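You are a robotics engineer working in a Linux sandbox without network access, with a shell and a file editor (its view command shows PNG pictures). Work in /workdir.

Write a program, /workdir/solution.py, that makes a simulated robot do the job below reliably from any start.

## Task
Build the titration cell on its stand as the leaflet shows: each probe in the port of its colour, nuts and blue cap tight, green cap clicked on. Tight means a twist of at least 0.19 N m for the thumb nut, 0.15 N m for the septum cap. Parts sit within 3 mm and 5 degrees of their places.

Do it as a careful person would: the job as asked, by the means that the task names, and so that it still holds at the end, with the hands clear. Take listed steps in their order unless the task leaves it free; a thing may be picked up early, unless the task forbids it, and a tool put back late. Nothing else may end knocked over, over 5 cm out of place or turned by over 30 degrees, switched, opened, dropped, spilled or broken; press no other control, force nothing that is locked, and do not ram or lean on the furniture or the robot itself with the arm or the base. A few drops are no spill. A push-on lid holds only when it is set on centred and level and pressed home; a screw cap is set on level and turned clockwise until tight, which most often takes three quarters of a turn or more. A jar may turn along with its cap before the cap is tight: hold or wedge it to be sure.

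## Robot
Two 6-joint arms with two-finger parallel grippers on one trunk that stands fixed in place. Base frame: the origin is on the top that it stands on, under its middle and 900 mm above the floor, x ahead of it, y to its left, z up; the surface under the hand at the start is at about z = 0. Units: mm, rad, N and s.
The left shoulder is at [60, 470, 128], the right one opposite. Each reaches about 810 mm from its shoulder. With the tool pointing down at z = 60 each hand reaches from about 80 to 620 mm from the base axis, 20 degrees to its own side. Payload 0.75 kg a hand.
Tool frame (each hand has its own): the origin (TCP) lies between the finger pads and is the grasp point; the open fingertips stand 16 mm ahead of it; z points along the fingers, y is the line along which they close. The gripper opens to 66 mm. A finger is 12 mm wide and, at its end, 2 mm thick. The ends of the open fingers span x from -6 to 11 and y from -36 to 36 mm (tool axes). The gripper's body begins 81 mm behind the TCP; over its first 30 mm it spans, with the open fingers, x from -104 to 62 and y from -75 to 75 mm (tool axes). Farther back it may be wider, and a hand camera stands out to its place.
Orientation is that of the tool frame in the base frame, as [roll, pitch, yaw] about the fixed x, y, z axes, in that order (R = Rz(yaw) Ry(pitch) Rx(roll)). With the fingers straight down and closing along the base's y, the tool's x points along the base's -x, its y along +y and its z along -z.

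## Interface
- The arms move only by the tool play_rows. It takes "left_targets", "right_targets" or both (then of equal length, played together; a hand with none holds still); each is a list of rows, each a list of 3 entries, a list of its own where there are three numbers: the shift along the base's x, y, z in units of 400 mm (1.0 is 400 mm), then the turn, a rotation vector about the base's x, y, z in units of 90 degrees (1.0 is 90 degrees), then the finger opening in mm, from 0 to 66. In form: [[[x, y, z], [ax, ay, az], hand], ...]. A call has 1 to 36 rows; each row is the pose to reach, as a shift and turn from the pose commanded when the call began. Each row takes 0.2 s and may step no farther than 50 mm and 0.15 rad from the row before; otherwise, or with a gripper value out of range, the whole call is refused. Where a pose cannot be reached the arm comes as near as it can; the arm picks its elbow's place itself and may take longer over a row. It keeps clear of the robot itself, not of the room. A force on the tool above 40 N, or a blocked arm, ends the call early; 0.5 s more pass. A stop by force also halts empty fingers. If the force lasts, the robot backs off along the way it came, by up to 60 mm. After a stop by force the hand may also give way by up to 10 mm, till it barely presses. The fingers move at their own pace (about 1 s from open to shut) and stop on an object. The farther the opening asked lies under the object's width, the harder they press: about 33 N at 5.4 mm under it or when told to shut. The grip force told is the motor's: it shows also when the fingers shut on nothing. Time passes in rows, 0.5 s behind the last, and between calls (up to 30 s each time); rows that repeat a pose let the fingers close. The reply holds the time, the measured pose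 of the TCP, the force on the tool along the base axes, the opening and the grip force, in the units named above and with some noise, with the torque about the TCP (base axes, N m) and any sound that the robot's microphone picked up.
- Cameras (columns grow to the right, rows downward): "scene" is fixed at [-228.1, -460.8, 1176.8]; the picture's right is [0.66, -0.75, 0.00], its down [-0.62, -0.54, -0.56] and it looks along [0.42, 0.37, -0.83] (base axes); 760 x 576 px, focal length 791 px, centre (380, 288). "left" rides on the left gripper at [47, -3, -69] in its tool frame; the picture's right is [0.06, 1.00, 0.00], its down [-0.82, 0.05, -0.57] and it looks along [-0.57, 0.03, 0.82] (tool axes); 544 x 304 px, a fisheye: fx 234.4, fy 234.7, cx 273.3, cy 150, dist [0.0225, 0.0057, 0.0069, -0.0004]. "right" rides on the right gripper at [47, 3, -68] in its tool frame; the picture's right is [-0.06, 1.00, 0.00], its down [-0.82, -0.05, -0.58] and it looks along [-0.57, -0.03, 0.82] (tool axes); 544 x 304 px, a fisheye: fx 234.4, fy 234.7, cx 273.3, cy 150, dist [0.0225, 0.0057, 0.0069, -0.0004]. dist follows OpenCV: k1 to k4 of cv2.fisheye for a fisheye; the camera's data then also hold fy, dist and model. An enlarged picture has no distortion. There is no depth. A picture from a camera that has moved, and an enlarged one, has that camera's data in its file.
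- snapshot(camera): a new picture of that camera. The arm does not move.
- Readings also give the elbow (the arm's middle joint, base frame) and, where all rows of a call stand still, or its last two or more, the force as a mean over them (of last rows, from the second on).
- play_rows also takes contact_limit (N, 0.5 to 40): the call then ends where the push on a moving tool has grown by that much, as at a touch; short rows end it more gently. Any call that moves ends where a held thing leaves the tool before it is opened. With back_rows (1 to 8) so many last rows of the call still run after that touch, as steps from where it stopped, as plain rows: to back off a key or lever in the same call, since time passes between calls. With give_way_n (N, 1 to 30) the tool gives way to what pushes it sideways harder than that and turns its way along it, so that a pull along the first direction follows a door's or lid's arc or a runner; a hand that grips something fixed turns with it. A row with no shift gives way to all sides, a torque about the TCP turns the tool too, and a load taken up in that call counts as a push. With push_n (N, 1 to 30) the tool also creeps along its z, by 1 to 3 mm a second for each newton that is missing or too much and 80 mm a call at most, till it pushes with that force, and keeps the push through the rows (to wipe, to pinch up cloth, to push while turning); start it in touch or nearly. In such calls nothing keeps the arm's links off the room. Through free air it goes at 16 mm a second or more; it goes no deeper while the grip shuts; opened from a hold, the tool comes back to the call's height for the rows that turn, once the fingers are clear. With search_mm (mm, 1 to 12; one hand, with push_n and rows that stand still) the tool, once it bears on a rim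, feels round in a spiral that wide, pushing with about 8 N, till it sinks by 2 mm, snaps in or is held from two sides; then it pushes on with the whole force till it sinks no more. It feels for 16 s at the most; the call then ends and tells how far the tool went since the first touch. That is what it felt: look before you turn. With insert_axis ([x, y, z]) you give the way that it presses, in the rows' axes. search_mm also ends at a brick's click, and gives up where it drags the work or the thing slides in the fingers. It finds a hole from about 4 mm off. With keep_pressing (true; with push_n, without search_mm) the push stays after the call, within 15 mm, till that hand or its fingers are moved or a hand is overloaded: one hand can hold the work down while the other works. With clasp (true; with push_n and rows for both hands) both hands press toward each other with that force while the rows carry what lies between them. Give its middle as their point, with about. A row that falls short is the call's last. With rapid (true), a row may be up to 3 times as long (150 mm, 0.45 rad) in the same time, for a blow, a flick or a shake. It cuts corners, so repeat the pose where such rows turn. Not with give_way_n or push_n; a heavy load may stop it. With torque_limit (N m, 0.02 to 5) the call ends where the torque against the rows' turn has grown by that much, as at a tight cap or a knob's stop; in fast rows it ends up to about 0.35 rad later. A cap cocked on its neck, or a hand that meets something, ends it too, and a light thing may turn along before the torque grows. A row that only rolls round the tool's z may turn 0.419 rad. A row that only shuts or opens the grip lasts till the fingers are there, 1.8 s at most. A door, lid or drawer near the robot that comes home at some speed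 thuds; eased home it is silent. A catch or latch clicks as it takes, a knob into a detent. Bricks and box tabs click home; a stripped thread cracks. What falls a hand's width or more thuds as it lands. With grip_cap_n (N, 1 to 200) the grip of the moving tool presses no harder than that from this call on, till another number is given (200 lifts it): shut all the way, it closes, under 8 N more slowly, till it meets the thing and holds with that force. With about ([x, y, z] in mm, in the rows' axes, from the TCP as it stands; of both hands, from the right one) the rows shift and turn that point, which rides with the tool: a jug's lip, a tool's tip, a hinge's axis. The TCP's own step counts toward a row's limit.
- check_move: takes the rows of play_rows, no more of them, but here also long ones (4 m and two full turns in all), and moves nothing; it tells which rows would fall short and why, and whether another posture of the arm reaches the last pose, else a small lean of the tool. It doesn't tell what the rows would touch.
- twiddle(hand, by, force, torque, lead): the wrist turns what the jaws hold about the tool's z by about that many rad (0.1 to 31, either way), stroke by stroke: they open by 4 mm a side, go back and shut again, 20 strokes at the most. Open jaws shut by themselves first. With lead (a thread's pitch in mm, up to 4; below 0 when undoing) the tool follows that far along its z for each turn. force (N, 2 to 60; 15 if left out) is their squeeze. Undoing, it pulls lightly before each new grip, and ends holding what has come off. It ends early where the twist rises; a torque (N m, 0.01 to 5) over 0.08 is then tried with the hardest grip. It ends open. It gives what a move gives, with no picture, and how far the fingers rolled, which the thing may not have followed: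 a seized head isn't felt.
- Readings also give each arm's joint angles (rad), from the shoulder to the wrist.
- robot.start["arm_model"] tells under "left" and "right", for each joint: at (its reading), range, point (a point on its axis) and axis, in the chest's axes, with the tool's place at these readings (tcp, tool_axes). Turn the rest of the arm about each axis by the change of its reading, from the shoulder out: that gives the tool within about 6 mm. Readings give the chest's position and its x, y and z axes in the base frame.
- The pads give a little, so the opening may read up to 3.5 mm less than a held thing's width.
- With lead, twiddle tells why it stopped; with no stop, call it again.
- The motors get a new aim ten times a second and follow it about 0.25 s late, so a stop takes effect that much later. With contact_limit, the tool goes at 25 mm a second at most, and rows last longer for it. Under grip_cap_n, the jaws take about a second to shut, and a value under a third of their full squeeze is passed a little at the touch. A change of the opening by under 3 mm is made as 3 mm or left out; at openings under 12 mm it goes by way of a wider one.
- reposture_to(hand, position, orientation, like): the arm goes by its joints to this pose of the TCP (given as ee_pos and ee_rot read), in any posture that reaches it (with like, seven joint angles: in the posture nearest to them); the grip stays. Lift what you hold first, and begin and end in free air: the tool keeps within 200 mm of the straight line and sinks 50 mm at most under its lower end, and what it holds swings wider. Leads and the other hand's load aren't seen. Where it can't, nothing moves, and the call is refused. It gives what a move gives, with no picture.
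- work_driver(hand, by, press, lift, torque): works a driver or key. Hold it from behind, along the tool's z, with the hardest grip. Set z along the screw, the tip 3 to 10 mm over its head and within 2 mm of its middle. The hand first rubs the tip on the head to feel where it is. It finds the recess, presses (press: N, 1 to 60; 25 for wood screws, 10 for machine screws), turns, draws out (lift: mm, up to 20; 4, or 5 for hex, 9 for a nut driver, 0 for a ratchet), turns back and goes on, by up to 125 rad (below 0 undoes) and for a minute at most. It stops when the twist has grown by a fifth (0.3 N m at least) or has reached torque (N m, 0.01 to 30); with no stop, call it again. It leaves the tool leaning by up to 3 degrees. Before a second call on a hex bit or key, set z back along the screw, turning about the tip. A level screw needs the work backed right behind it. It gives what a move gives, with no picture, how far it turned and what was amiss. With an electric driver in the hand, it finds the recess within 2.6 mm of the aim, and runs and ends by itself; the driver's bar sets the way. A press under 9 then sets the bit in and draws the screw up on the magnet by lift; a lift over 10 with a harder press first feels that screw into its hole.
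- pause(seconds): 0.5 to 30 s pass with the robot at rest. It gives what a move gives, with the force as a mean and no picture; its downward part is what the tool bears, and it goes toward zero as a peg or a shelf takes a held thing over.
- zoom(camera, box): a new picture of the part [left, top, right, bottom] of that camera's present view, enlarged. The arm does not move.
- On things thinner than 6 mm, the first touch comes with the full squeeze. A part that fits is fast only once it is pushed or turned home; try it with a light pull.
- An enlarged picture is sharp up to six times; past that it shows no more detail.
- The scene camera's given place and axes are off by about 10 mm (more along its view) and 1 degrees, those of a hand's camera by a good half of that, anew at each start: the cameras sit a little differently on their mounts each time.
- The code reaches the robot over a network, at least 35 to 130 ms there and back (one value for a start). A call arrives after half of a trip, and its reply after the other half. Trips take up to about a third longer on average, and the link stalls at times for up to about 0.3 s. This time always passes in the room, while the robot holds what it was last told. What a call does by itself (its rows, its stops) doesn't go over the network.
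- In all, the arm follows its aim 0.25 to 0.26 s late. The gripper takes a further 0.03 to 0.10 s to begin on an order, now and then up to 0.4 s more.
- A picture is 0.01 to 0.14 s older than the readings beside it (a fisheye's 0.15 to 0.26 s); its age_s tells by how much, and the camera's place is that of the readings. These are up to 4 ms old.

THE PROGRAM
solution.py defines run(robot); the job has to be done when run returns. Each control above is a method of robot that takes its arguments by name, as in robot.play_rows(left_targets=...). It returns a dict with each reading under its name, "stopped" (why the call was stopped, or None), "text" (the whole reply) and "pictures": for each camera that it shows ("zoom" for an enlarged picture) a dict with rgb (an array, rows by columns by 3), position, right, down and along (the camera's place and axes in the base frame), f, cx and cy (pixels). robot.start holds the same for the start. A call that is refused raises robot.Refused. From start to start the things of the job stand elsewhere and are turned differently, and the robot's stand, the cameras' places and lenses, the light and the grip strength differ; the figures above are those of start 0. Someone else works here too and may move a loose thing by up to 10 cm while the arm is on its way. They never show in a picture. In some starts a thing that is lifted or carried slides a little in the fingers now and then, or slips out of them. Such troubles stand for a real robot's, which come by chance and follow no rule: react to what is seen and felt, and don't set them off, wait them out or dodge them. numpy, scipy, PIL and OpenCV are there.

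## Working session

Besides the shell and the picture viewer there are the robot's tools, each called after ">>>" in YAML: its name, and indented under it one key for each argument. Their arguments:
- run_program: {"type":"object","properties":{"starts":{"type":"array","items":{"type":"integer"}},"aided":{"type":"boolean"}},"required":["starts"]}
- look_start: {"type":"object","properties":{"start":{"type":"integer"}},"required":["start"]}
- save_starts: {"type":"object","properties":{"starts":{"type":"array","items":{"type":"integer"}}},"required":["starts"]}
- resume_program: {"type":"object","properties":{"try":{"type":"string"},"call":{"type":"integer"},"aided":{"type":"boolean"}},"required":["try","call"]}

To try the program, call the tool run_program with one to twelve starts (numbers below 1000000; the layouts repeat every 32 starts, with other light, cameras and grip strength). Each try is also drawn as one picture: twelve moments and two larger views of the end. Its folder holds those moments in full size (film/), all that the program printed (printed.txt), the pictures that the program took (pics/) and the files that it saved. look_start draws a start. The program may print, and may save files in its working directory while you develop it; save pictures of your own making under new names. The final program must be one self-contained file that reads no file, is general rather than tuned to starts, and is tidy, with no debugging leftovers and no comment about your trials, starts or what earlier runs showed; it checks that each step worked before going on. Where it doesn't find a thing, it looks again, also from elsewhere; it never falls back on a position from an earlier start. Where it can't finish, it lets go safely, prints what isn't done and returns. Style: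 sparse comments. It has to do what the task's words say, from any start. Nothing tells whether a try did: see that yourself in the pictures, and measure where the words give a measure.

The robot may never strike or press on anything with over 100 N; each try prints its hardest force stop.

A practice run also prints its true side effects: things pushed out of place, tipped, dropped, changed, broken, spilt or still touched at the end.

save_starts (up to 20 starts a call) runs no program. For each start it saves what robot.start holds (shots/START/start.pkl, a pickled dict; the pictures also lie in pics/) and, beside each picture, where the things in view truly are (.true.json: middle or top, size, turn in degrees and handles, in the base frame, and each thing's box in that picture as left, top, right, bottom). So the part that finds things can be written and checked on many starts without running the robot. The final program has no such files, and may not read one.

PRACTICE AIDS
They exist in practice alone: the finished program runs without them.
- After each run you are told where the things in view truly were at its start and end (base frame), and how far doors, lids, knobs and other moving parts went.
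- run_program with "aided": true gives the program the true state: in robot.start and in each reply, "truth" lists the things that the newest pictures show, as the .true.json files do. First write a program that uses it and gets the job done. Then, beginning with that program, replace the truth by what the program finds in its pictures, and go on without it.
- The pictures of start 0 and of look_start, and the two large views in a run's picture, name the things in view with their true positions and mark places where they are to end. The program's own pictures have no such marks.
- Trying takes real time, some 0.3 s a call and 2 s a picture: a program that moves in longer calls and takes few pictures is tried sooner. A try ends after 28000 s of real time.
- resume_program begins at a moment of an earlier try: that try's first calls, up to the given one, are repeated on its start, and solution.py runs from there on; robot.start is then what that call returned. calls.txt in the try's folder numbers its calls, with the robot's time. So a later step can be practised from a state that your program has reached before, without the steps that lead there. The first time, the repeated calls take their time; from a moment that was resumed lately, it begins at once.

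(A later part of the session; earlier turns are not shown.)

>>> run_program:
  starts: [309,310,311,312,313,314,315,316,317,318,319,321]

```text
start 309: the program ran to its end; ended at 1682 s after 955 calls; force stops 0; side effects: none; picture: runs/050_start309/film.png
truly, at the start (base frame, mm): cell stirrer stand middle [443.0, -107.0, 77.0], turned 175.0 degrees; centring ring middle [461.0, -299.0, 8.0], turned 77.0 degrees; glass titration cell middle [693.0, -264.0, 41.0], turned -129.0 degrees; stirring cross middle [377.0, 32.0, 6.0], turned 103.0 degrees; seal ring middle [618.0, -441.0, 6.0], turned -109.0 degrees; cell head middle [365.0, -458.0, 16.0], turned -29.0 degrees; rubber septum middle [589.0, -238.0, 7.0], turned -128.0 degrees; drying tube middle [430.0, 120.0, 101.0], turned 90.0 degrees; platinum electrode middle [430.0, 220.0, 67.0], turned 90.0 degrees; dosing tip middle [430.0, 170.0, 63.0], turned 90.0 degrees; drain tube middle [430.0, 70.0, 63.0], turned 90.0 degrees; thumb nut middle [705.0, 221.0, 9.0], turned 78.0 degrees; thumb nut middle [360.0, 284.0, 9.0], turned 172.0 degrees; thumb nut middle [704.0, 322.0, 9.0], turned 116.0 degrees; septum cap middle [594.0, 75.0, 15.0], turned 43.0 degrees; vent cap middle [367.0, 157.0, 10.0], turned -57.0 degrees
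truly, at the end (base frame, mm): cell stirrer stand middle [412.0, -215.0, 77.0], turned 165.0 degrees; centring ring middle [413.0, -215.0, 46.0], turned 151.0 degrees; glass titration cell middle [413.0, -215.0, 79.0], turned -119.0 degrees; stirring cross middle [413.0, -214.0, 48.0], turned 15.0 degrees; seal ring middle [413.0, -215.0, 119.0], turned -31.0 degrees; cell head middle [408.0, -228.0, 141.0], turned 165.0 degrees; rubber septum middle [411.0, -216.0, 157.0], turned -128.0 degrees; drying tube middle [427.0, -242.0, 166.0], turned 72.0 degrees; platinum electrode middle [385.0, -231.0, 132.0], turned 61.0 degrees; dosing tip middle [437.0, -201.0, 128.0], turned 39.0 degrees; drain tube middle [396.0, -189.0, 128.0], turned 13.0 degrees; thumb nut middle [476.0, -198.0, 148.0], turned -4.0 degrees; thumb nut middle [395.0, -279.0, 148.0], turned 174.0 degrees; thumb nut middle [365.0, -169.0, 147.0], turned -85.0 degrees; septum cap middle [411.0, -216.0, 156.0], turned -18.0 degrees; vent cap middle [426.0, -242.0, 207.0], turned -74.0 degrees
The cell is built.

start 310: the program ran to its end; ended at 1523 s after 840 calls; force stops 0; side effects: none; picture: runs/050_start310/film.png
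truly, at the start (base frame, mm): cell stirrer stand middle [519.0, -97.0, 77.0], turned 90.0 degrees; centring ring middle [389.0, -249.0, 8.0], turned -127.0 degrees; glass titration cell middle [691.0, -260.0, 41.0], turned -65.0 degrees; stirring cross middle [351.0, -51.0, 6.0], turned 103.0 degrees; seal ring middle [711.0, -407.0, 6.0], turned 152.0 degrees; cell head middle [447.0, -521.0, 16.0], turned -106.0 degrees; rubber septum middle [465.0, 317.0, 7.0], turned -178.0 degrees; drying tube middle [430.0, 120.0, 101.0], turned 90.0 degrees; platinum electrode middle [430.0, 220.0, 67.0], turned 90.0 degrees; dosing tip middle [430.0, 170.0, 63.0], turned 90.0 degrees; drain tube middle [430.0, 70.0, 63.0], turned 90.0 degrees; thumb nut middle [373.0, -138.0, 9.0], turned -36.0 degrees; thumb nut middle [314.0, 189.0, 9.0], turned 107.0 degrees; thumb nut middle [352.0, 26.0, 9.0], turned -176.0 degrees; septum cap middle [657.0, 169.0, 11.0], turned -175.0 degrees; vent cap middle [363.0, 98.0, 10.0], turned 89.0 degrees
truly, at the end (base frame, mm): cell stirrer stand middle [452.0, -289.0, 77.0], turned 37.0 degrees; centring ring middle [452.0, -290.0, 46.0], turned -103.0 degrees; glass titration cell middle [454.0, -290.0, 79.0], turned -58.0 degrees; stirring cross middle [454.0, -289.0, 48.0], turned 8.0 degrees; seal ring middle [453.0, -289.0, 119.0], turned -171.0 degrees; cell head middle [444.0, -280.0, 141.0], turned 37.0 degrees; rubber septum middle [452.0, -290.0, 157.0], turned 116.0 degrees; drying tube middle [422.0, -286.0, 166.0], turned 52.0 degrees; platinum electrode middle [455.0, -260.0, 132.0], turned -25.0 degrees; dosing tip middle [447.0, -319.0, 128.0], turned 23.0 degrees; drain tube middle [482.0, -294.0, 128.0], turned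 52.0 degrees; thumb nut middle [412.0, -236.0, 148.0], turned -4.0 degrees; thumb nut middle [517.0, -282.0, 147.0], turned -53.0 degrees; thumb nut middle [426.0, -350.0, 148.0], turned 162.0 degrees; septum cap middle [452.0, -289.0, 156.0], turned 118.0 degrees; vent cap middle [422.0, -286.0, 207.0], turned 66.0 degrees
The cell is built.

start 311: the program ran to its end; ended at 1390 s after 741 calls; force stops 0; side effects: none; picture: runs/050_start311/film.png
truly, at the start (base frame, mm): cell stirrer stand middle [242.0, 163.0, 77.0], turned 97.0 degrees; centring ring middle [444.0, 283.0, 8.0], turned 66.0 degrees; glass titration cell middle [253.0, 347.0, 41.0], turned -69.0 degrees; stirring cross middle [309.0, 3.0, 10.0], turned -47.0 degrees; seal ring middle [289.0, 527.0, 6.0], turned -136.0 degrees; cell head middle [474.0, 509.0, 16.0], turned -80.0 degrees; rubber septum middle [393.0, 181.0, 7.0], turned -127.0 degrees; drying tube middle [420.0, -70.0, 101.0], turned -90.0 degrees; platinum electrode middle [420.0, -170.0, 67.0], turned -90.0 degrees; dosing tip middle [420.0, -120.0, 63.0], turned -90.0 degrees; drain tube middle [420.0, -20.0, 63.0], turned -90.0 degrees; thumb nut middle [391.0, 88.0, 9.0], turned -29.0 degrees; thumb nut middle [496.0, -30.0, 9.0], turned 179.0 degrees; thumb nut middle [581.0, -130.0, 9.0], turned -158.0 degrees; septum cap middle [218.0, -260.0, 11.0], turned 4.0 degrees; vent cap middle [123.0, -122.0, 10.0], turned -27.0 degrees
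truly, at the end (base frame, mm): cell stirrer stand middle [241.0, 163.0, 77.0], turned 97.0 degrees; centring ring middle [242.0, 163.0, 46.0], turned -31.0 degrees; glass titration cell middle [243.0, 163.0, 79.0], turned -111.0 degrees; stirring cross middle [243.0, 163.0, 48.0], turned -53.0 degrees; seal ring middle [242.0, 164.0, 119.0], turned 139.0 degrees; cell head middle [229.0, 162.0, 141.0], turned 97.0 degrees; rubber septum middle [241.0, 164.0, 157.0], turned -134.0 degrees; drying tube middle [223.0, 140.0, 166.0], turned -84.0 degrees; platinum electrode middle [218.0, 183.0, 132.0], turned -82.0 degrees; dosing tip middle [265.0, 146.0, 128.0], turned -54.0 degrees; drain tube middle [260.0, 188.0, 128.0], turned -54.0 degrees; thumb nut middle [176.0, 155.0, 148.0], turned -45.0 degrees; thumb nut middle [281.0, 111.0, 148.0], turned -86.0 degrees; thumb nut middle [267.0, 224.0, 147.0], turned 118.0 degrees; septum cap middle [241.0, 164.0, 156.0], turned 167.0 degrees; vent cap middle [223.0, 140.0, 207.0], turned -113.0 degrees
The cell is built.

start 312: the program ran to its end; ended at 2466 s after 1271 calls; force stops 0; side effects: none; picture: runs/050_start312/film.png
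truly, at the start (base frame, mm): cell stirrer stand middle [317.0, 150.0, 77.0], turned -90.0 degrees; centring ring middle [369.0, 318.0, 8.0], turned 34.0 degrees; glass titration cell middle [216.0, 343.0, 41.0], turned 49.0 degrees; stirring cross middle [242.0, -95.0, 10.0], turned 0.0 degrees; seal ring middle [220.0, 478.0, 6.0], turned -89.0 degrees; cell head middle [385.0, 594.0, 16.0], turned -45.0 degrees; rubber septum middle [457.0, 197.0, 7.0], turned -35.0 degrees; drying tube middle [398.0, -94.0, 101.0], turned -98.0 degrees; platinum electrode middle [384.0, -193.0, 67.0], turned -98.0 degrees; dosing tip middle [391.0, -144.0, 63.0], turned -98.0 degrees; drain tube middle [406.0, -45.0, 63.0], turned -98.0 degrees; thumb nut middle [478.0, -228.0, 9.0], turned -11.0 degrees; thumb nut middle [476.0, 42.0, 9.0], turned -132.0 degrees; thumb nut middle [504.0, -104.0, 9.0], turned 165.0 degrees; septum cap middle [371.0, -292.0, 11.0], turned -138.0 degrees; vent cap middle [306.0, -34.0, 14.0], turned -96.0 degrees
truly, at the end (base frame, mm): cell stirrer stand middle [315.0, 152.0, 77.0], turned -90.0 degrees; centring ring middle [316.0, 151.0, 46.0], turned 6.0 degrees; glass titration cell middle [316.0, 151.0, 79.0], turned 32.0 degrees; stirring cross middle [317.0, 152.0, 48.0], turned -22.0 degrees; seal ring middle [316.0, 151.0, 119.0], turned -158.0 degrees; cell head middle [328.0, 151.0, 141.0], turned -90.0 degrees; rubber septum middle [316.0, 152.0, 157.0], turned -65.0 degrees; drying tube middle [357.0, 276.0, 12.0], turned -123.0 degrees; platinum electrode middle [337.0, 130.0, 132.0], turned -164.0 degrees; dosing tip middle [294.0, 173.0, 128.0], turned -77.0 degrees; drain tube middle [295.0, 130.0, 128.0], turned -27.0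 degrees; thumb nut middle [283.0, 95.0, 147.0], turned -140.0 degrees; thumb nut middle [381.0, 152.0, 148.0], turned -150.0 degrees; thumb nut middle [282.0, 209.0, 148.0], turned -43.0 degrees; septum cap middle [316.0, 151.0, 156.0], turned 118.0 degrees; vent cap middle [392.0, 255.0, 12.0], turned -122.0 degrees
Stopped: the green cap cannot be found
Not done: green cap

start 313: the program ran to its end; ended at 2269 s after 1248 calls; force stops 0; side effects: none; picture: runs/050_start313/film.png
truly, at the start (base frame, mm): cell stirrer stand middle [688.0, -159.0, 77.0], turned -165.0 degrees; centring ring middle [471.0, -175.0, 8.0], turned 127.0 degrees; glass titration cell middle [548.0, -359.0, 41.0], turned 19.0 degrees; stirring cross middle [588.0, 232.0, 9.0], turned -78.0 degrees; seal ring middle [729.0, -422.0, 6.0], turned 179.0 degrees; cell head middle [384.0, -430.0, 16.0], turned -102.0 degrees; rubber septum middle [416.0, 75.0, 7.0], turned -180.0 degrees; drying tube middle [480.0, 70.0, 101.0], turned 90.0 degrees; platinum electrode middle [480.0, 170.0, 67.0], turned 90.0 degrees; dosing tip middle [480.0, 120.0, 63.0], turned 90.0 degrees; drain tube middle [480.0, 20.0, 63.0], turned 90.0 degrees; thumb nut middle [422.0, 131.0, 9.0], turned 146.0 degrees; thumb nut middle [414.0, -27.0, 9.0], turned 99.0 degrees; thumb nut middle [705.0, 290.0, 9.0], turned -3.0 degrees; septum cap middle [589.0, 30.0, 15.0], turned 89.0 degrees; vent cap middle [382.0, 241.0, 10.0], turned 102.0 degrees
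truly, at the end (base frame, mm): cell stirrer stand middle [481.0, -276.0, 77.0], turned -122.0 degrees; centring ring middle [480.0, -276.0, 46.0], turned 112.0 degrees; glass titration cell middle [479.0, -276.0, 79.0], turned 44.0 degrees; stirring cross middle [479.0, -276.0, 48.0], turned -92.0 degrees; seal ring middle [478.0, -276.0, 119.0], turned -165.0 degrees; cell head middle [491.0, -283.0, 141.0], turned -122.0 degrees; rubber septum middle [480.0, -276.0, 157.0], turned 74.0 degrees; drying tube middle [510.0, -270.0, 166.0], turned 74.0 degrees; platinum electrode middle [487.0, -306.0, 132.0], turned 106.0 degrees; dosing tip middle [473.0, -247.0, 128.0], turned -19.0 degrees; drain tube middle [452.0, -283.0, 128.0], turned 76.0 degrees; thumb nut middle [482.0, -210.0, 148.0], turned 23.0 degrees; thumb nut middle [537.0, -311.0, 148.0], turned 93.0 degrees; thumb nut middle [423.0, -308.0, 147.0], turned 147.0 degrees; septum cap middle [481.0, -276.0, 156.0], turned 46.0 degrees; vent cap middle [39.0, 158.0, 10.0], turned -166.0 degrees
Stopped: a step has failed again and again
Not done: green cap

start 314: the program ran to its end; ended at 1346 s after 714 calls; force stops 0; side effects: none; picture: runs/050_start314/film.png
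truly, at the start (base frame, mm): cell stirrer stand middle [242.0, 82.0, 77.0], turned -89.0 degrees; centring ring middle [425.0, 91.0, 8.0], turned 149.0 degrees; glass titration cell middle [293.0, 263.0, 41.0], turned -128.0 degrees; stirring cross middle [302.0, -76.0, 10.0], turned 55.0 degrees; seal ring middle [136.0, 305.0, 6.0], turned 76.0 degrees; cell head middle [494.0, 416.0, 16.0], turned -177.0 degrees; rubber septum middle [282.0, -255.0, 11.0], turned -144.0 degrees; drying tube middle [357.0, -162.0, 101.0], turned -95.0 degrees; platinum electrode middle [347.0, -261.0, 67.0], turned -95.0 degrees; dosing tip middle [352.0, -212.0, 63.0], turned -95.0 degrees; drain tube middle [362.0, -112.0, 63.0], turned -95.0 degrees; thumb nut middle [259.0, -370.0, 9.0], turned -160.0 degrees; thumb nut middle [384.0, -369.0, 9.0], turned 31.0 degrees; thumb nut middle [449.0, -165.0, 9.0], turned -147.0 degrees; septum cap middle [441.0, -383.0, 11.0], turned 39.0 degrees; vent cap middle [284.0, -183.0, 14.0], turned -92.0 degrees
truly, at the end (base frame, mm): cell stirrer stand middle [242.0, 84.0, 77.0], turned -88.0 degrees; centring ring middle [243.0, 84.0, 46.0], turned 133.0 degrees; glass titration cell middle [243.0, 84.0, 79.0], turned -149.0 degrees; stirring cross middle [243.0, 84.0, 48.0], turned 92.0 degrees; seal ring middle [243.0, 83.0, 119.0], turned 91.0 degrees; cell head middle [254.0, 85.0, 141.0], turned -88.0 degrees; rubber septum middle [241.0, 84.0, 157.0], turned -95.0 degrees; drying tube middle [262.0, 106.0, 166.0], turned -55.0 degrees; platinum electrode middle [264.0, 63.0, 132.0], turned -56.0 degrees; dosing tip middle [220.0, 105.0, 128.0], turned -21.0 degrees; drain tube middle [221.0, 62.0, 128.0], turned -73.0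 degrees; thumb nut middle [207.0, 140.0, 148.0], turned 170.0 degrees; thumb nut middle [210.0, 26.0, 147.0], turned -18.0 degrees; thumb nut middle [308.0, 86.0, 148.0], turned 148.0 degrees; septum cap middle [242.0, 84.0, 156.0], turned 41.0 degrees; vent cap middle [262.0, 106.0, 207.0], turned 47.0 degrees
The cell is built.

start 315: the program ran to its end; ended at 1505 s after 824 calls; force stops 0; side effects: none; picture: runs/050_start315/film.png
truly, at the start (base frame, mm): cell stirrer stand middle [386.0, -60.0, 77.0], turned -177.0 degrees; centring ring middle [432.0, 132.0, 8.0], turned 162.0 degrees; glass titration cell middle [141.0, 44.0, 41.0], turned -167.0 degrees; stirring cross middle [95.0, -206.0, 6.0], turned 5.0 degrees; seal ring middle [161.0, 273.0, 6.0], turned 128.0 degrees; cell head middle [544.0, 298.0, 16.0], turned -62.0 degrees; rubber septum middle [333.0, -335.0, 11.0], turned 180.0 degrees; drying tube middle [420.0, -270.0, 101.0], turned -90.0 degrees; platinum electrode middle [420.0, -370.0, 67.0], turned -90.0 degrees; dosing tip middle [420.0, -320.0, 63.0], turned -90.0 degrees; drain tube middle [420.0, -220.0, 63.0], turned -90.0 degrees; thumb nut middle [208.0, -190.0, 12.0], turned -90.0 degrees; thumb nut middle [221.0, -319.0, 10.0], turned -78.0 degrees; thumb nut middle [548.0, -403.0, 9.0], turned 118.0 degrees; septum cap middle [490.0, -236.0, 11.0], turned -117.0 degrees; vent cap middle [501.0, -348.0, 10.0], turned 44.0 degrees
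truly, at the end (base frame, mm): cell stirrer stand middle [252.0, 12.0, 77.0], turned -178.0 degrees; centring ring middle [252.0, 13.0, 46.0], turned 176.0 degrees; glass titration cell middle [253.0, 13.0, 79.0], turned -107.0 degrees; stirring cross middle [252.0, 13.0, 48.0], turned 122.0 degrees; cell head middle [252.0, -1.0, 141.0], turned -178.0 degrees; rubber septum middle [252.0, 12.0, 157.0], turned 60.0 degrees; drying tube middle [273.0, -9.0, 166.0], turned -60.0 degrees; platinum electrode middle [231.0, -11.0, 132.0], turned -61.0 degrees; dosing tip middle [272.0, 33.0, 128.0], turned -60.0 degrees; drain tube middle [230.0, 32.0, 128.0], turned 7.0 degrees; thumb nut middle [254.0, -54.0, 148.0], turned -8.0 degrees; thumb nut middle [309.0, 46.0, 148.0], turned 83.0 degrees; thumb nut middle [194.0, 43.0, 147.0], turned 100.0 degrees; septum cap middle [252.0, 11.0, 156.0], turned 153.0 degrees; vent cap middle [273.0, -9.0, 207.0], turned 13.0 degrees
The cell is built.

start 316: the program ran to its end; ended at 1424 s after 751 calls; force stops 0; side effects: none; picture: runs/050_start316/film.png
truly, at the start (base frame, mm): cell stirrer stand middle [327.0, 153.0, 77.0], turned -12.0 degrees; centring ring middle [331.0, 353.0, 8.0], turned -22.0 degrees; glass titration cell middle [127.0, 282.0, 41.0], turned -68.0 degrees; stirring cross middle [212.0, -134.0, 8.0], turned 75.0 degrees; seal ring middle [327.0, 568.0, 6.0], turned 165.0 degrees; cell head middle [519.0, 513.0, 16.0], turned 173.0 degrees; drying tube middle [420.0, -70.0, 101.0], turned -90.0 degrees; platinum electrode middle [420.0, -170.0, 67.0], turned -90.0 degrees; dosing tip middle [420.0, -120.0, 63.0], turned -90.0 degrees; drain tube middle [420.0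, -20.0, 63.0], turned -90.0 degrees; thumb nut middle [192.0, -268.0, 9.0], turned -10.0 degrees; thumb nut middle [134.0, 142.0, 9.0], turned 115.0 degrees; thumb nut middle [382.0, -5.0, 13.0], turned 104.0 degrees; septum cap middle [373.0, -301.0, 11.0], turned -114.0 degrees; vent cap middle [549.0, -226.0, 10.0], turned 2.0 degrees; probe holder middle [340.0, -95.0, 37.0], turned -90.0 degrees
truly, at the end (base frame, mm): cell stirrer stand middle [325.0, 154.0, 77.0], turned -13.0 degrees; centring ring middle [325.0, 153.0, 46.0], turned -112.0 degrees; glass titration cell middle [325.0, 152.0, 79.0], turned -59.0 degrees; stirring cross middle [324.0, 152.0, 48.0], turned 137.0 degrees; seal ring middle [324.0, 153.0, 119.0], turned 92.0 degrees; cell head middle [328.0, 166.0, 141.0], turned -13.0 degrees; drying tube middle [309.0, 180.0, 166.0], turned -73.0 degrees; platinum electrode middle [350.0, 170.0, 132.0], turned -150.0 degrees; dosing tip middle [299.0, 139.0, 128.0], turned -11.0 degrees; drain tube middle [341.0, 129.0, 128.0], turned -89.0 degrees; thumb nut middle [373.0, 108.0, 147.0], turned 11.0 degrees; thumb nut middle [340.0, 218.0, 148.0], turned -119.0 degrees; thumb nut middle [262.0, 134.0, 148.0], turned 70.0 degrees; septum cap middle [325.0, 154.0, 156.0], turned 114.0 degrees; vent cap middle [310.0, 180.0, 207.0], turned 153.0 degrees
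The cell is built.

start 317: the program ran to its end; ended at 1855 s after 1009 calls; force stops 1, the hardest at 58 N; side effects: none; picture: runs/050_start317/film.png
truly, at the start (base frame, mm): cell stirrer stand middle [278.0, 149.0, 77.0], turned -95.0 degrees; centring ring middle [455.0, 214.0, 8.0], turned -21.0 degrees; glass titration cell middle [240.0, 357.0, 41.0], turned 175.0 degrees; stirring cross middle [419.0, -253.0, 6.0], turned 125.0 degrees; seal ring middle [236.0, 562.0, 6.0], turned 86.0 degrees; cell head middle [535.0, 411.0, 16.0], turned -124.0 degrees; rubber septum middle [380.0, -146.0, 11.0], turned 40.0 degrees; drying tube middle [431.0, -56.0, 101.0], turned -89.0 degrees; platinum electrode middle [433.0, -156.0, 67.0], turned -89.0 degrees; dosing tip middle [432.0, -106.0, 63.0], turned -89.0 degrees; drain tube middle [431.0, -6.0, 63.0], turned -89.0 degrees; thumb nut middle [144.0, 79.0, 9.0], turned 32.0 degrees; thumb nut middle [120.0, -143.0, 9.0], turned -40.0 degrees; thumb nut middle [471.0, -141.0, 9.0], turned 33.0 degrees; septum cap middle [297.0, -1.0, 15.0], turned 178.0 degrees; vent cap middle [461.0, 111.0, 10.0], turned -112.0 degrees
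truly, at the end (base frame, mm): cell stirrer stand middle [279.0, 150.0, 77.0], turned -94.0 degrees; centring ring middle [279.0, 150.0, 46.0], turned -57.0 degrees; glass titration cell middle [280.0, 150.0, 79.0], turned 145.0 degrees; stirring cross middle [279.0, 149.0, 48.0], turned -101.0 degrees; seal ring middle [280.0, 150.0, 119.0], turned 13.0 degrees; cell head middle [291.0, 149.0, 141.0], turned -94.0 degrees; rubber septum middle [279.0, 149.0, 157.0], turned 25.0 degrees; drying tube middle [301.0, 170.0, 166.0], turned -79.0 degrees; platinum electrode middle [298.0, 127.0, 132.0], turned -63.0 degrees; dosing tip middle [259.0, 173.0, 128.0], turned -80.0 degrees; drain tube middle [256.0, 131.0, 128.0], turned -173.0 degrees; thumb nut middle [344.0, 146.0, 148.0], turned -156.0 degrees; thumb nut middle [250.0, 210.0, 148.0], turned 77.0 degrees; thumb nut middle [242.0, 95.0, 147.0], turned -166.0 degrees; septum cap middle [279.0, 150.0, 156.0], turned 176.0 degrees; vent cap middle [301.0, 170.0, 207.0], turned -114.0 degrees
The cell is built.

start 318: the program ran to its end; ended at 1377 s after 767 calls; force stops 0; side effects: none; picture: runs/050_start318/film.png
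truly, at the start (base frame, mm): cell stirrer stand middle [325.0, 54.0, 77.0], turned -84.0 degrees; centring ring middle [411.0, 212.0, 8.0], turned -6.0 degrees; glass titration cell middle [109.0, 171.0, 41.0], turned -55.0 degrees; stirring cross middle [182.0, -270.0, 6.0], turned 137.0 degrees; seal ring middle [191.0, 360.0, 6.0], turned -2.0 degrees; cell head middle [588.0, 350.0, 16.0], turned 82.0 degrees; rubber septum middle [232.0, -93.0, 11.0], turned 111.0 degrees; drying tube middle [420.0, -170.0, 101.0], turned -90.0 degrees; platinum electrode middle [420.0, -270.0, 67.0], turned -90.0 degrees; dosing tip middle [420.0, -220.0, 63.0], turned -90.0 degrees; drain tube middle [420.0, -120.0, 63.0], turned -90.0 degrees; thumb nut middle [363.0, -375.0, 9.0], turned 24.0 degrees; thumb nut middle [289.0, 193.0, 9.0], turned -75.0 degrees; thumb nut middle [157.0, -60.0, 9.0], turned 100.0 degrees; septum cap middle [469.0, -10.0, 11.0], turned -3.0 degrees; vent cap middle [451.0, 115.0, 10.0], turned -40.0 degrees
truly, at the end (base frame, mm): cell stirrer stand middle [285.0, 90.0, 77.0], turned -77.0 degrees; centring ring middle [284.0, 88.0, 46.0], turned -32.0 degrees; glass titration cell middle [284.0, 88.0, 79.0], turned -19.0 degrees; stirring cross middle [285.0, 88.0, 48.0], turned 164.0 degrees; seal ring middle [284.0, 88.0, 119.0], turned -15.0 degrees; cell head middle [296.0, 93.0, 141.0], turned -77.0 degrees; rubber septum middle [284.0, 90.0, 157.0], turned 126.0 degrees; drying tube middle [301.0, 115.0, 166.0], turned -61.0 degrees; platinum electrode middle [310.0, 74.0, 132.0], turned -27.0 degrees; dosing tip middle [259.0, 106.0, 128.0], turned -65.0 degrees; drain tube middle [269.0, 64.0, 128.0], turned -65.0 degrees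; thumb nut middle [265.0, 27.0, 147.0], turned -30.0 degrees; thumb nut middle [349.0, 105.0, 147.0], turned -48.0 degrees; thumb nut middle [239.0, 138.0, 148.0], turned 177.0 degrees; septum cap middle [284.0, 90.0, 156.0], turned -29.0 degrees; vent cap middle [301.0, 115.0, 207.0], turned -56.0 degrees
The cell is built.

start 319: the program ran to its end; ended at 1253 s after 683 calls; force stops 0; side effects: none; picture: runs/050_start319/film.png
truly, at the start (base frame, mm): cell stirrer stand middle [204.0, 87.0, 77.0], turned -180.0 degrees; centring ring middle [412.0, 229.0, 8.0], turned 5.0 degrees; glass titration cell middle [277.0, 257.0, 41.0], turned 34.0 degrees; stirring cross middle [105.0, 278.0, 6.0], turned -120.0 degrees; seal ring middle [226.0, 481.0, 6.0], turned 139.0 degrees; cell head middle [484.0, 519.0, 16.0], turned -79.0 degrees; rubber septum middle [414.0, 25.0, 7.0], turned -93.0 degrees; drying tube middle [370.0, -120.0, 101.0], turned -90.0 degrees; platinum electrode middle [370.0, -220.0, 67.0], turned -90.0 degrees; dosing tip middle [370.0, -170.0, 63.0], turned -90.0 degrees; drain tube middle [370.0, -70.0, 63.0], turned -90.0 degrees; thumb nut middle [349.0, 17.0, 9.0], turned -175.0 degrees; thumb nut middle [445.0, -204.0, 9.0], turned 166.0 degrees; thumb nut middle [109.0, -41.0, 9.0], turned 144.0 degrees; septum cap middle [435.0, 144.0, 11.0], turned 27.0 degrees; vent cap middle [404.0, 72.0, 10.0], turned 99.0 degrees
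truly, at the end (base frame, mm): cell stirrer stand middle [250.0, 103.0, 77.0], turned 175.0 degrees; centring ring middle [250.0, 102.0, 46.0], turned -2.0 degrees; glass titration cell middle [250.0, 101.0, 79.0], turned 37.0 degrees; stirring cross middle [250.0, 100.0, 48.0], turned -96.0 degrees; seal ring middle [249.0, 101.0, 119.0], turned 109.0 degrees; cell head middle [249.0, 90.0, 141.0], turned 175.0 degrees; drying tube middle [269.0, 79.0, 166.0], turned -64.0 degrees; platinum electrode middle [227.0, 83.0, 132.0], turned -65.0 degrees; dosing tip middle [273.0, 122.0, 128.0], turned -81.0 degrees; drain tube middle [230.0, 125.0, 128.0], turned -95.0 degrees; thumb nut middle [245.0, 37.0, 148.0], turned -26.0 degrees; thumb nut middle [196.0, 140.0, 147.0], turned -81.0 degrees; thumb nut middle [310.0, 131.0, 148.0], turned 3.0 degrees; septum cap middle [249.0, 103.0, 156.0], turned -2.0 degrees; vent cap middle [269.0, 79.0, 207.0], turned 80.0 degrees
The cell is built.

start 321: the program ran to its end; ended at 1291 s after 688 calls; force stops 0; side effects: none; picture: runs/050_start321/film.png
truly, at the start (base frame, mm): cell stirrer stand middle [271.0, 177.0, 77.0], turned -88.0 degrees; centring ring middle [402.0, 342.0, 8.0], turned -102.0 degrees; glass titration cell middle [119.0, 302.0, 41.0], turned 87.0 degrees; stirring cross middle [525.0, -226.0, 6.0], turned 74.0 degrees; seal ring middle [214.0, 567.0, 6.0], turned 103.0 degrees; cell head middle [388.0, 509.0, 16.0], turned 91.0 degrees; rubber septum middle [528.0, 129.0, 7.0], turned 14.0 degrees; drying tube middle [410.0, -65.0, 101.0], turned -89.0 degrees; platinum electrode middle [412.0, -165.0, 67.0], turned -89.0 degrees; dosing tip middle [411.0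, -115.0, 63.0], turned -89.0 degrees; drain tube middle [410.0, -15.0, 63.0], turned -89.0 degrees; thumb nut middle [425.0, 230.0, 9.0], turned 57.0 degrees; thumb nut middle [82.0, -9.0, 9.0], turned 109.0 degrees; thumb nut middle [423.0, -302.0, 9.0], turned -2.0 degrees; septum cap middle [212.0, -143.0, 13.0], turned 132.0 degrees; vent cap middle [266.0, -134.0, 14.0], turned 8.0 degrees
truly, at the end (base frame, mm): cell stirrer stand middle [272.0, 178.0, 77.0], turned -89.0 degrees; centring ring middle [273.0, 178.0, 46.0], turned -146.0 degrees; glass titration cell middle [274.0, 178.0, 79.0], turned 98.0 degrees; stirring cross middle [272.0, 176.0, 48.0], turned -90.0 degrees; seal ring middle [273.0, 178.0, 119.0], turned 33.0 degrees; cell head middle [285.0, 178.0, 141.0], turned -90.0 degrees; rubber septum middle [273.0, 178.0, 157.0], turned -16.0 degrees; drying tube middle [293.0, 199.0, 166.0], turned -80.0 degrees; platinum electrode middle [294.0, 156.0, 132.0], turned 63.0 degrees; dosing tip middle [251.0, 199.0, 128.0], turned -90.0 degrees; drain tube middle [252.0, 157.0, 128.0], turned -152.0 degrees; thumb nut middle [338.0, 179.0, 148.0], turned 71.0 degrees; thumb nut middle [239.0, 235.0, 148.0], turned -75.0 degrees; thumb nut middle [240.0, 120.0, 147.0], turned -66.0 degrees; septum cap middle [272.0, 178.0, 156.0], turned -176.0 degrees; vent cap middle [293.0, 199.0, 207.0], turned 32.0 degrees
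The cell is built.
```

```bash
cd /workdir; for n in 312 313 317; do echo == $n; awk '{printf "%s:%s:%s ", $1,int($2),substr($4,1,1)}' runs/050_start$n/calls.txt | tail -c 2600; echo; done; grep -v "play_rows$\|zoom$\|snapshot$" runs/050_start31[237]/calls.txt | head
```

```text
== 312
:2030:p 1056:2030:z 1057:2036:p 1058:2036:z 1059:2036:z 1060:2037:z 1061:2037:z 1062:2046:p 1063:2048:p 1064:2048:z 1065:2051:p 1066:2051:z 1067:2056:p 1068:2058:p 1069:2058:z 1070:2063:p 1071:2067:p 1072:2068:p 1073:2068:z 1074:2072:p 1075:2072:z 1076:2075:p 1077:2075:z 1078:2079:p 1079:2079:z 1080:2080:z 1081:2080:z 1082:2081:z 1083:2081:z 1084:2089:p 1085:2089:z 1086:2092:p 1087:2092:z 1088:2096:p 1089:2096:z 1090:2100:p 1091:2100:z 1092:2106:p 1093:2106:z 1094:2108:p 1095:2108:z 1096:2114:p 1097:2115:p 1098:2115:z 1099:2116:z 1100:2116:z 1101:2117:z 1102:2123:p 1103:2127:p 1104:2128:z 1105:2132:p 1106:2132:z 1107:2137:p 1108:2137:z 1109:2142:p 1110:2144:p 1111:2144:z 1112:2147:p 1113:2148:z 1114:2150:p 1115:2150:z 1116:2154:p 1117:2155:z 1118:2155:z 1119:2156:z 1120:2156:z 1121:2157:z 1122:2164:p 1123:2164:z 1124:2169:p 1125:2169:z 1126:2174:p 1127:2174:z 1128:2178:p 1129:2178:z 1130:2184:p 1131:2186:p 1132:2186:z 1133:2190:p 1134:2190:z 1135:2196:p 1136:2197:p 1137:2197:z 1138:2198:z 1139:2198:z 1140:2199:z 1141:2204:p 1142:2209:p 1143:2209:z 1144:2214:p 1145:2214:z 1146:2218:p 1147:2220:p 1148:2220:z 1149:2224:p 1150:2226:p 1151:2226:z 1152:2230:p 1153:2230:z 1154:2233:p 1155:2233:z 1156:2237:p 1157:2237:z 1158:2238:z 1159:2238:z 1160:2239:z 1161:2239:z 1162:2245:p 1163:2247:p 1164:2248:z 1165:2252:p 1166:2252:z 1167:2257:p 1168:2257:z 1169:2263:p 1170:2263:z 1171:2265:p 1172:2265:z 1173:2270:p 1174:2270:z 1175:2271:z 1176:2271:z 1177:2272:z 1178:2277:p 1179:2282:p 1180:2282:z 1181:2285:p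 1182:2285:z 1183:2289:p 1184:2289:z 1185:2293:p 1186:2293:z 1187:2296:p 1188:2297:z 1189:2300:p 1190:2300:z 1191:2305:p 1192:2307:p 1193:2307:z 1194:2307:z 1195:2308:z 1196:2308:z 1197:2309:z 1198:2316:p 1199:2316:z 1200:2320:p 1201:2320:z 1202:2323:p 1203:2323:z 1204:2329:p 1205:2329:z 1206:2334:p 1207:2334:z 1208:2337:p 1209:2337:z 1210:2341:p 1211:2342:z 1212:2342:z 1213:2343:z 1214:2343:z 1215:2349:p 1216:2353:p 1217:2353:z 1218:2357:p 1219:2358:z 1220:2362:p 1221:2362:z 1222:2367:p 1223:2370:p 1224:2370:z 1225:2375:p 1226:2375:z 1227:2379:p 1228:2379:z 1229:2383:p 1230:2383:z 1231:2384:z 1232:2384:z 1233:2385:z 1234:2385:z 1235:2393:p 1236:2393:z 1237:2397:p 1238:2398:p 1239:2398:z 1240:2403:p 1241:2403:z 1242:2407:p 1243:2407:z 1244:2413:p 1245:2413:z 1246:2416:p 1247:2416:z 1248:2421:p 1249:2421:z 1250:2422:z 1251:2422:z 1252:2423:z 1253:2431:p 1254:2433:p 1255:2433:z 1256:2436:p 1257:2437:z 1258:2441:p 1259:2444:p 1260:2444:z 1261:2448:p 1262:2452:p 1263:2452:z 1264:2457:p 1265:2457:z 1266:2462:p 1267:2464:p 1268:2464:z 1269:2465:z 1270:2465:z 1271:2466:z 
== 313
:1888:z 1033:1891:p 1034:1891:z 1035:1893:p 1036:1894:p 1037:1895:p 1038:1899:p 1039:1899:s 1040:1901:p 1041:1901:z 1042:1904:p 1043:1904:z 1044:1906:p 1045:1906:z 1046:1906:z 1047:1908:p 1048:1909:p 1049:1910:p 1050:1911:p 1051:1924:p 1052:1925:p 1053:1925:z 1054:1928:p 1055:1928:z 1056:1930:p 1057:1931:p 1058:1932:p 1059:1936:p 1060:1936:s 1061:1937:p 1062:1937:z 1063:1940:p 1064:1940:z 1065:1942:p 1066:1942:z 1067:1942:z 1068:1944:p 1069:1945:p 1070:1947:p 1071:1948:p 1072:1949:p 1073:1962:p 1074:1964:p 1075:1964:z 1076:1966:p 1077:1967:z 1078:1969:p 1079:1970:p 1080:1971:p 1081:1974:p 1082:1974:s 1083:1976:p 1084:1976:z 1085:1978:p 1086:1979:z 1087:1980:p 1088:1981:z 1089:1981:z 1090:1982:p 1091:1984:p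 1092:1985:p 1093:1986:p 1094:1999:p 1095:2001:p 1096:2001:z 1097:2004:p 1098:2004:z 1099:2006:p 1100:2007:p 1101:2009:p 1102:2012:p 1103:2012:s 1104:2014:p 1105:2014:z 1106:2016:p 1107:2016:z 1108:2017:p 1109:2017:z 1110:2018:z 1111:2018:p 1112:2019:p 1113:2021:p 1114:2023:p 1115:2024:p 1116:2025:p 1117:2026:p 1118:2040:p 1119:2044:p 1120:2044:z 1121:2046:p 1122:2046:z 1123:2049:p 1124:2050:p 1125:2051:p 1126:2054:p 1127:2054:s 1128:2055:p 1129:2055:z 1130:2057:p 1131:2057:z 1132:2057:z 1133:2059:p 1134:2060:p 1135:2061:p 1136:2062:p 1137:2064:p 1138:2065:p 1139:2066:p 1140:2077:p 1141:2081:p 1142:2081:z 1143:2083:p 1144:2083:z 1145:2086:p 1146:2087:p 1147:2088:p 1148:2089:p 1149:2090:p 1150:2092:p 1151:2095:p 1152:2095:s 1153:2098:p 1154:2099:z 1155:2101:p 1156:2101:z 1157:2103:p 1158:2103:z 1159:2103:z 1160:2105:p 1161:2106:p 1162:2107:p 1163:2108:p 1164:2109:p 1165:2122:p 1166:2126:p 1167:2126:z 1168:2128:p 1169:2128:z 1170:2130:p 1171:2132:p 1172:2133:p 1173:2134:p 1174:2137:p 1175:2137:s 1176:2139:p 1177:2139:z 1178:2141:p 1179:2141:z 1180:2143:p 1181:2143:z 1182:2143:z 1183:2145:p 1184:2146:p 1185:2148:p 1186:2149:p 1187:2150:p 1188:2152:p 1189:2165:p 1190:2169:p 1191:2169:z 1192:2171:p 1193:2171:z 1194:2173:p 1195:2174:p 1196:2175:p 1197:2176:p 1198:2179:p 1199:2179:s 1200:2180:p 1201:2180:z 1202:2183:p 1203:2183:z 1204:2183:z 1205:2184:p 1206:2185:p 1207:2187:p 1208:2188:p 1209:2189:p 1210:2190:p 1211:2203:p 1212:2207:p 1213:2207:z 1214:2209:p 1215:2209:z 1216:2211:p 1217:2212:p 1218:2213:p 1219:2214:p 1220:2217:p 1221:2217:s 1222:2219:p 1223:2219:z 1224:2221:p 1225:2221:z 1226:2222:z 1227:2223:p 1228:2224:p 1229:2225:p 1230:2227:p 1231:2228:p 1232:2229:p 1233:2230:p 1234:2233:p 1235:2241:p 1236:2243:p 1237:2243:z 1238:2245:p 1239:2245:z 1240:2247:p 1241:2249:p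 1242:2255:p 1243:2256:p 1244:2257:p 1245:2260:p 1246:2260:z 1247:2265:p 1248:2269:p 
== 317
72:z 775:1473:p 776:1473:z 777:1475:p 778:1476:p 779:1478:p 780:1479:p 781:1481:p 782:1482:p 783:1483:p 784:1484:p 785:1485:p 786:1487:p 787:1487:z 788:1488:z 789:1493:p 790:1495:p 791:1496:z 792:1498:p 793:1498:z 794:1500:p 795:1501:p 796:1502:p 797:1506:p 798:1506:s 799:1512:p 800:1512:z 801:1514:p 802:1514:z 803:1514:z 804:1515:p 805:1517:p 806:1518:p 807:1519:p 808:1521:p 809:1523:p 810:1524:p 811:1525:p 812:1527:p 813:1527:z 814:1528:z 815:1533:p 816:1533:z 817:1535:p 818:1535:z 819:1537:p 820:1538:p 821:1539:p 822:1542:p 823:1542:s 824:1546:p 825:1546:z 826:1548:p 827:1548:z 828:1548:z 829:1550:p 830:1551:p 831:1552:p 832:1554:p 833:1555:p 834:1556:p 835:1557:p 836:1559:p 837:1561:p 838:1561:z 839:1562:p 840:1562:z 841:1564:p 842:1565:p 843:1566:p 844:1568:p 845:1570:p 846:1573:p 847:1575:p 848:1576:p 849:1579:p 850:1580:p 851:1587:p 852:1590:p 853:1591:p 854:1593:p 855:1594:z 856:1594:z 857:1598:p 858:1601:p 859:1601:z 860:1602:p 861:1603:z 862:1604:p 863:1605:p 864:1608:p 865:1609:p 866:1616:p 867:1621:p 868:1622:p 869:1623:p 870:1624:p 871:1625:p 872:1626:p 873:1629:p 874:1629:z 875:1629:z 876:1637:p 877:1637:z 878:1639:p 879:1639:z 880:1640:p 881:1642:p 882:1643:p 883:1644:p 884:1647:p 885:1647:s 886:1652:p 887:1653:z 888:1654:p 889:1654:z 890:1654:z 891:1656:p 892:1657:p 893:1659:p 894:1663:p 895:1664:p 896:1665:p 897:1666:p 898:1669:p 899:1669:z 900:1670:z 901:1676:p 902:1676:z 903:1677:p 904:1678:z 905:1679:p 906:1681:p 907:1682:p 908:1683:p 909:1684:p 910:1686:p 911:1686:s 912:1692:p 913:1692:z 914:1693:p 915:1693:z 916:1694:z 917:1695:p 918:1697:p 919:1698:p 920:1699:p 921:1700:p 922:1702:p 923:1703:z 924:1703:z 925:1708:p 926:1709:z 927:1710:p 928:1711:z 929:1712:p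 930:1714:p 931:1715:p 932:1716:p 933:1717:p 934:1718:p 935:1721:p 936:1721:s 937:1728:p 938:1728:z 939:1729:p 940:1729:z 941:1730:z 942:1731:p 943:1732:p 944:1734:p 945:1738:p 946:1740:p 947:1741:p 948:1742:p 949:1745:p 950:1745:z 951:1746:z 952:1752:p 953:1755:p 954:1761:p 955:1764:p 956:1764:z 957:1766:p 958:1766:z 959:1768:p 960:1770:p 961:1771:p 962:1772:p 963:1775:p 964:1775:s 965:1780:p 966:1780:z 967:1782:p 968:1782:z 969:1782:z 970:1783:p 971:1785:p 972:1787:p 973:1791:p 974:1792:p 975:1793:p 976:1794:p 977:1797:p 978:1797:z 979:1798:z 980:1804:p 981:1808:p 982:1816:p 983:1817:p 984:1817:z 985:1819:p 986:1819:z 987:1821:p 988:1823:p 989:1824:p 990:1825:p 991:1826:p 992:1829:p 993:1829:s 994:1833:p 995:1833:z 996:1834:p 997:1834:z 998:1835:z 999:1836:p 1000:1837:p 1001:1839:p 1002:1841:p 1003:1842:p 1004:1844:p 1005:1846:p 1006:1846:z 1007:1846:z 1008:1853:p 1009:1855:p 
```

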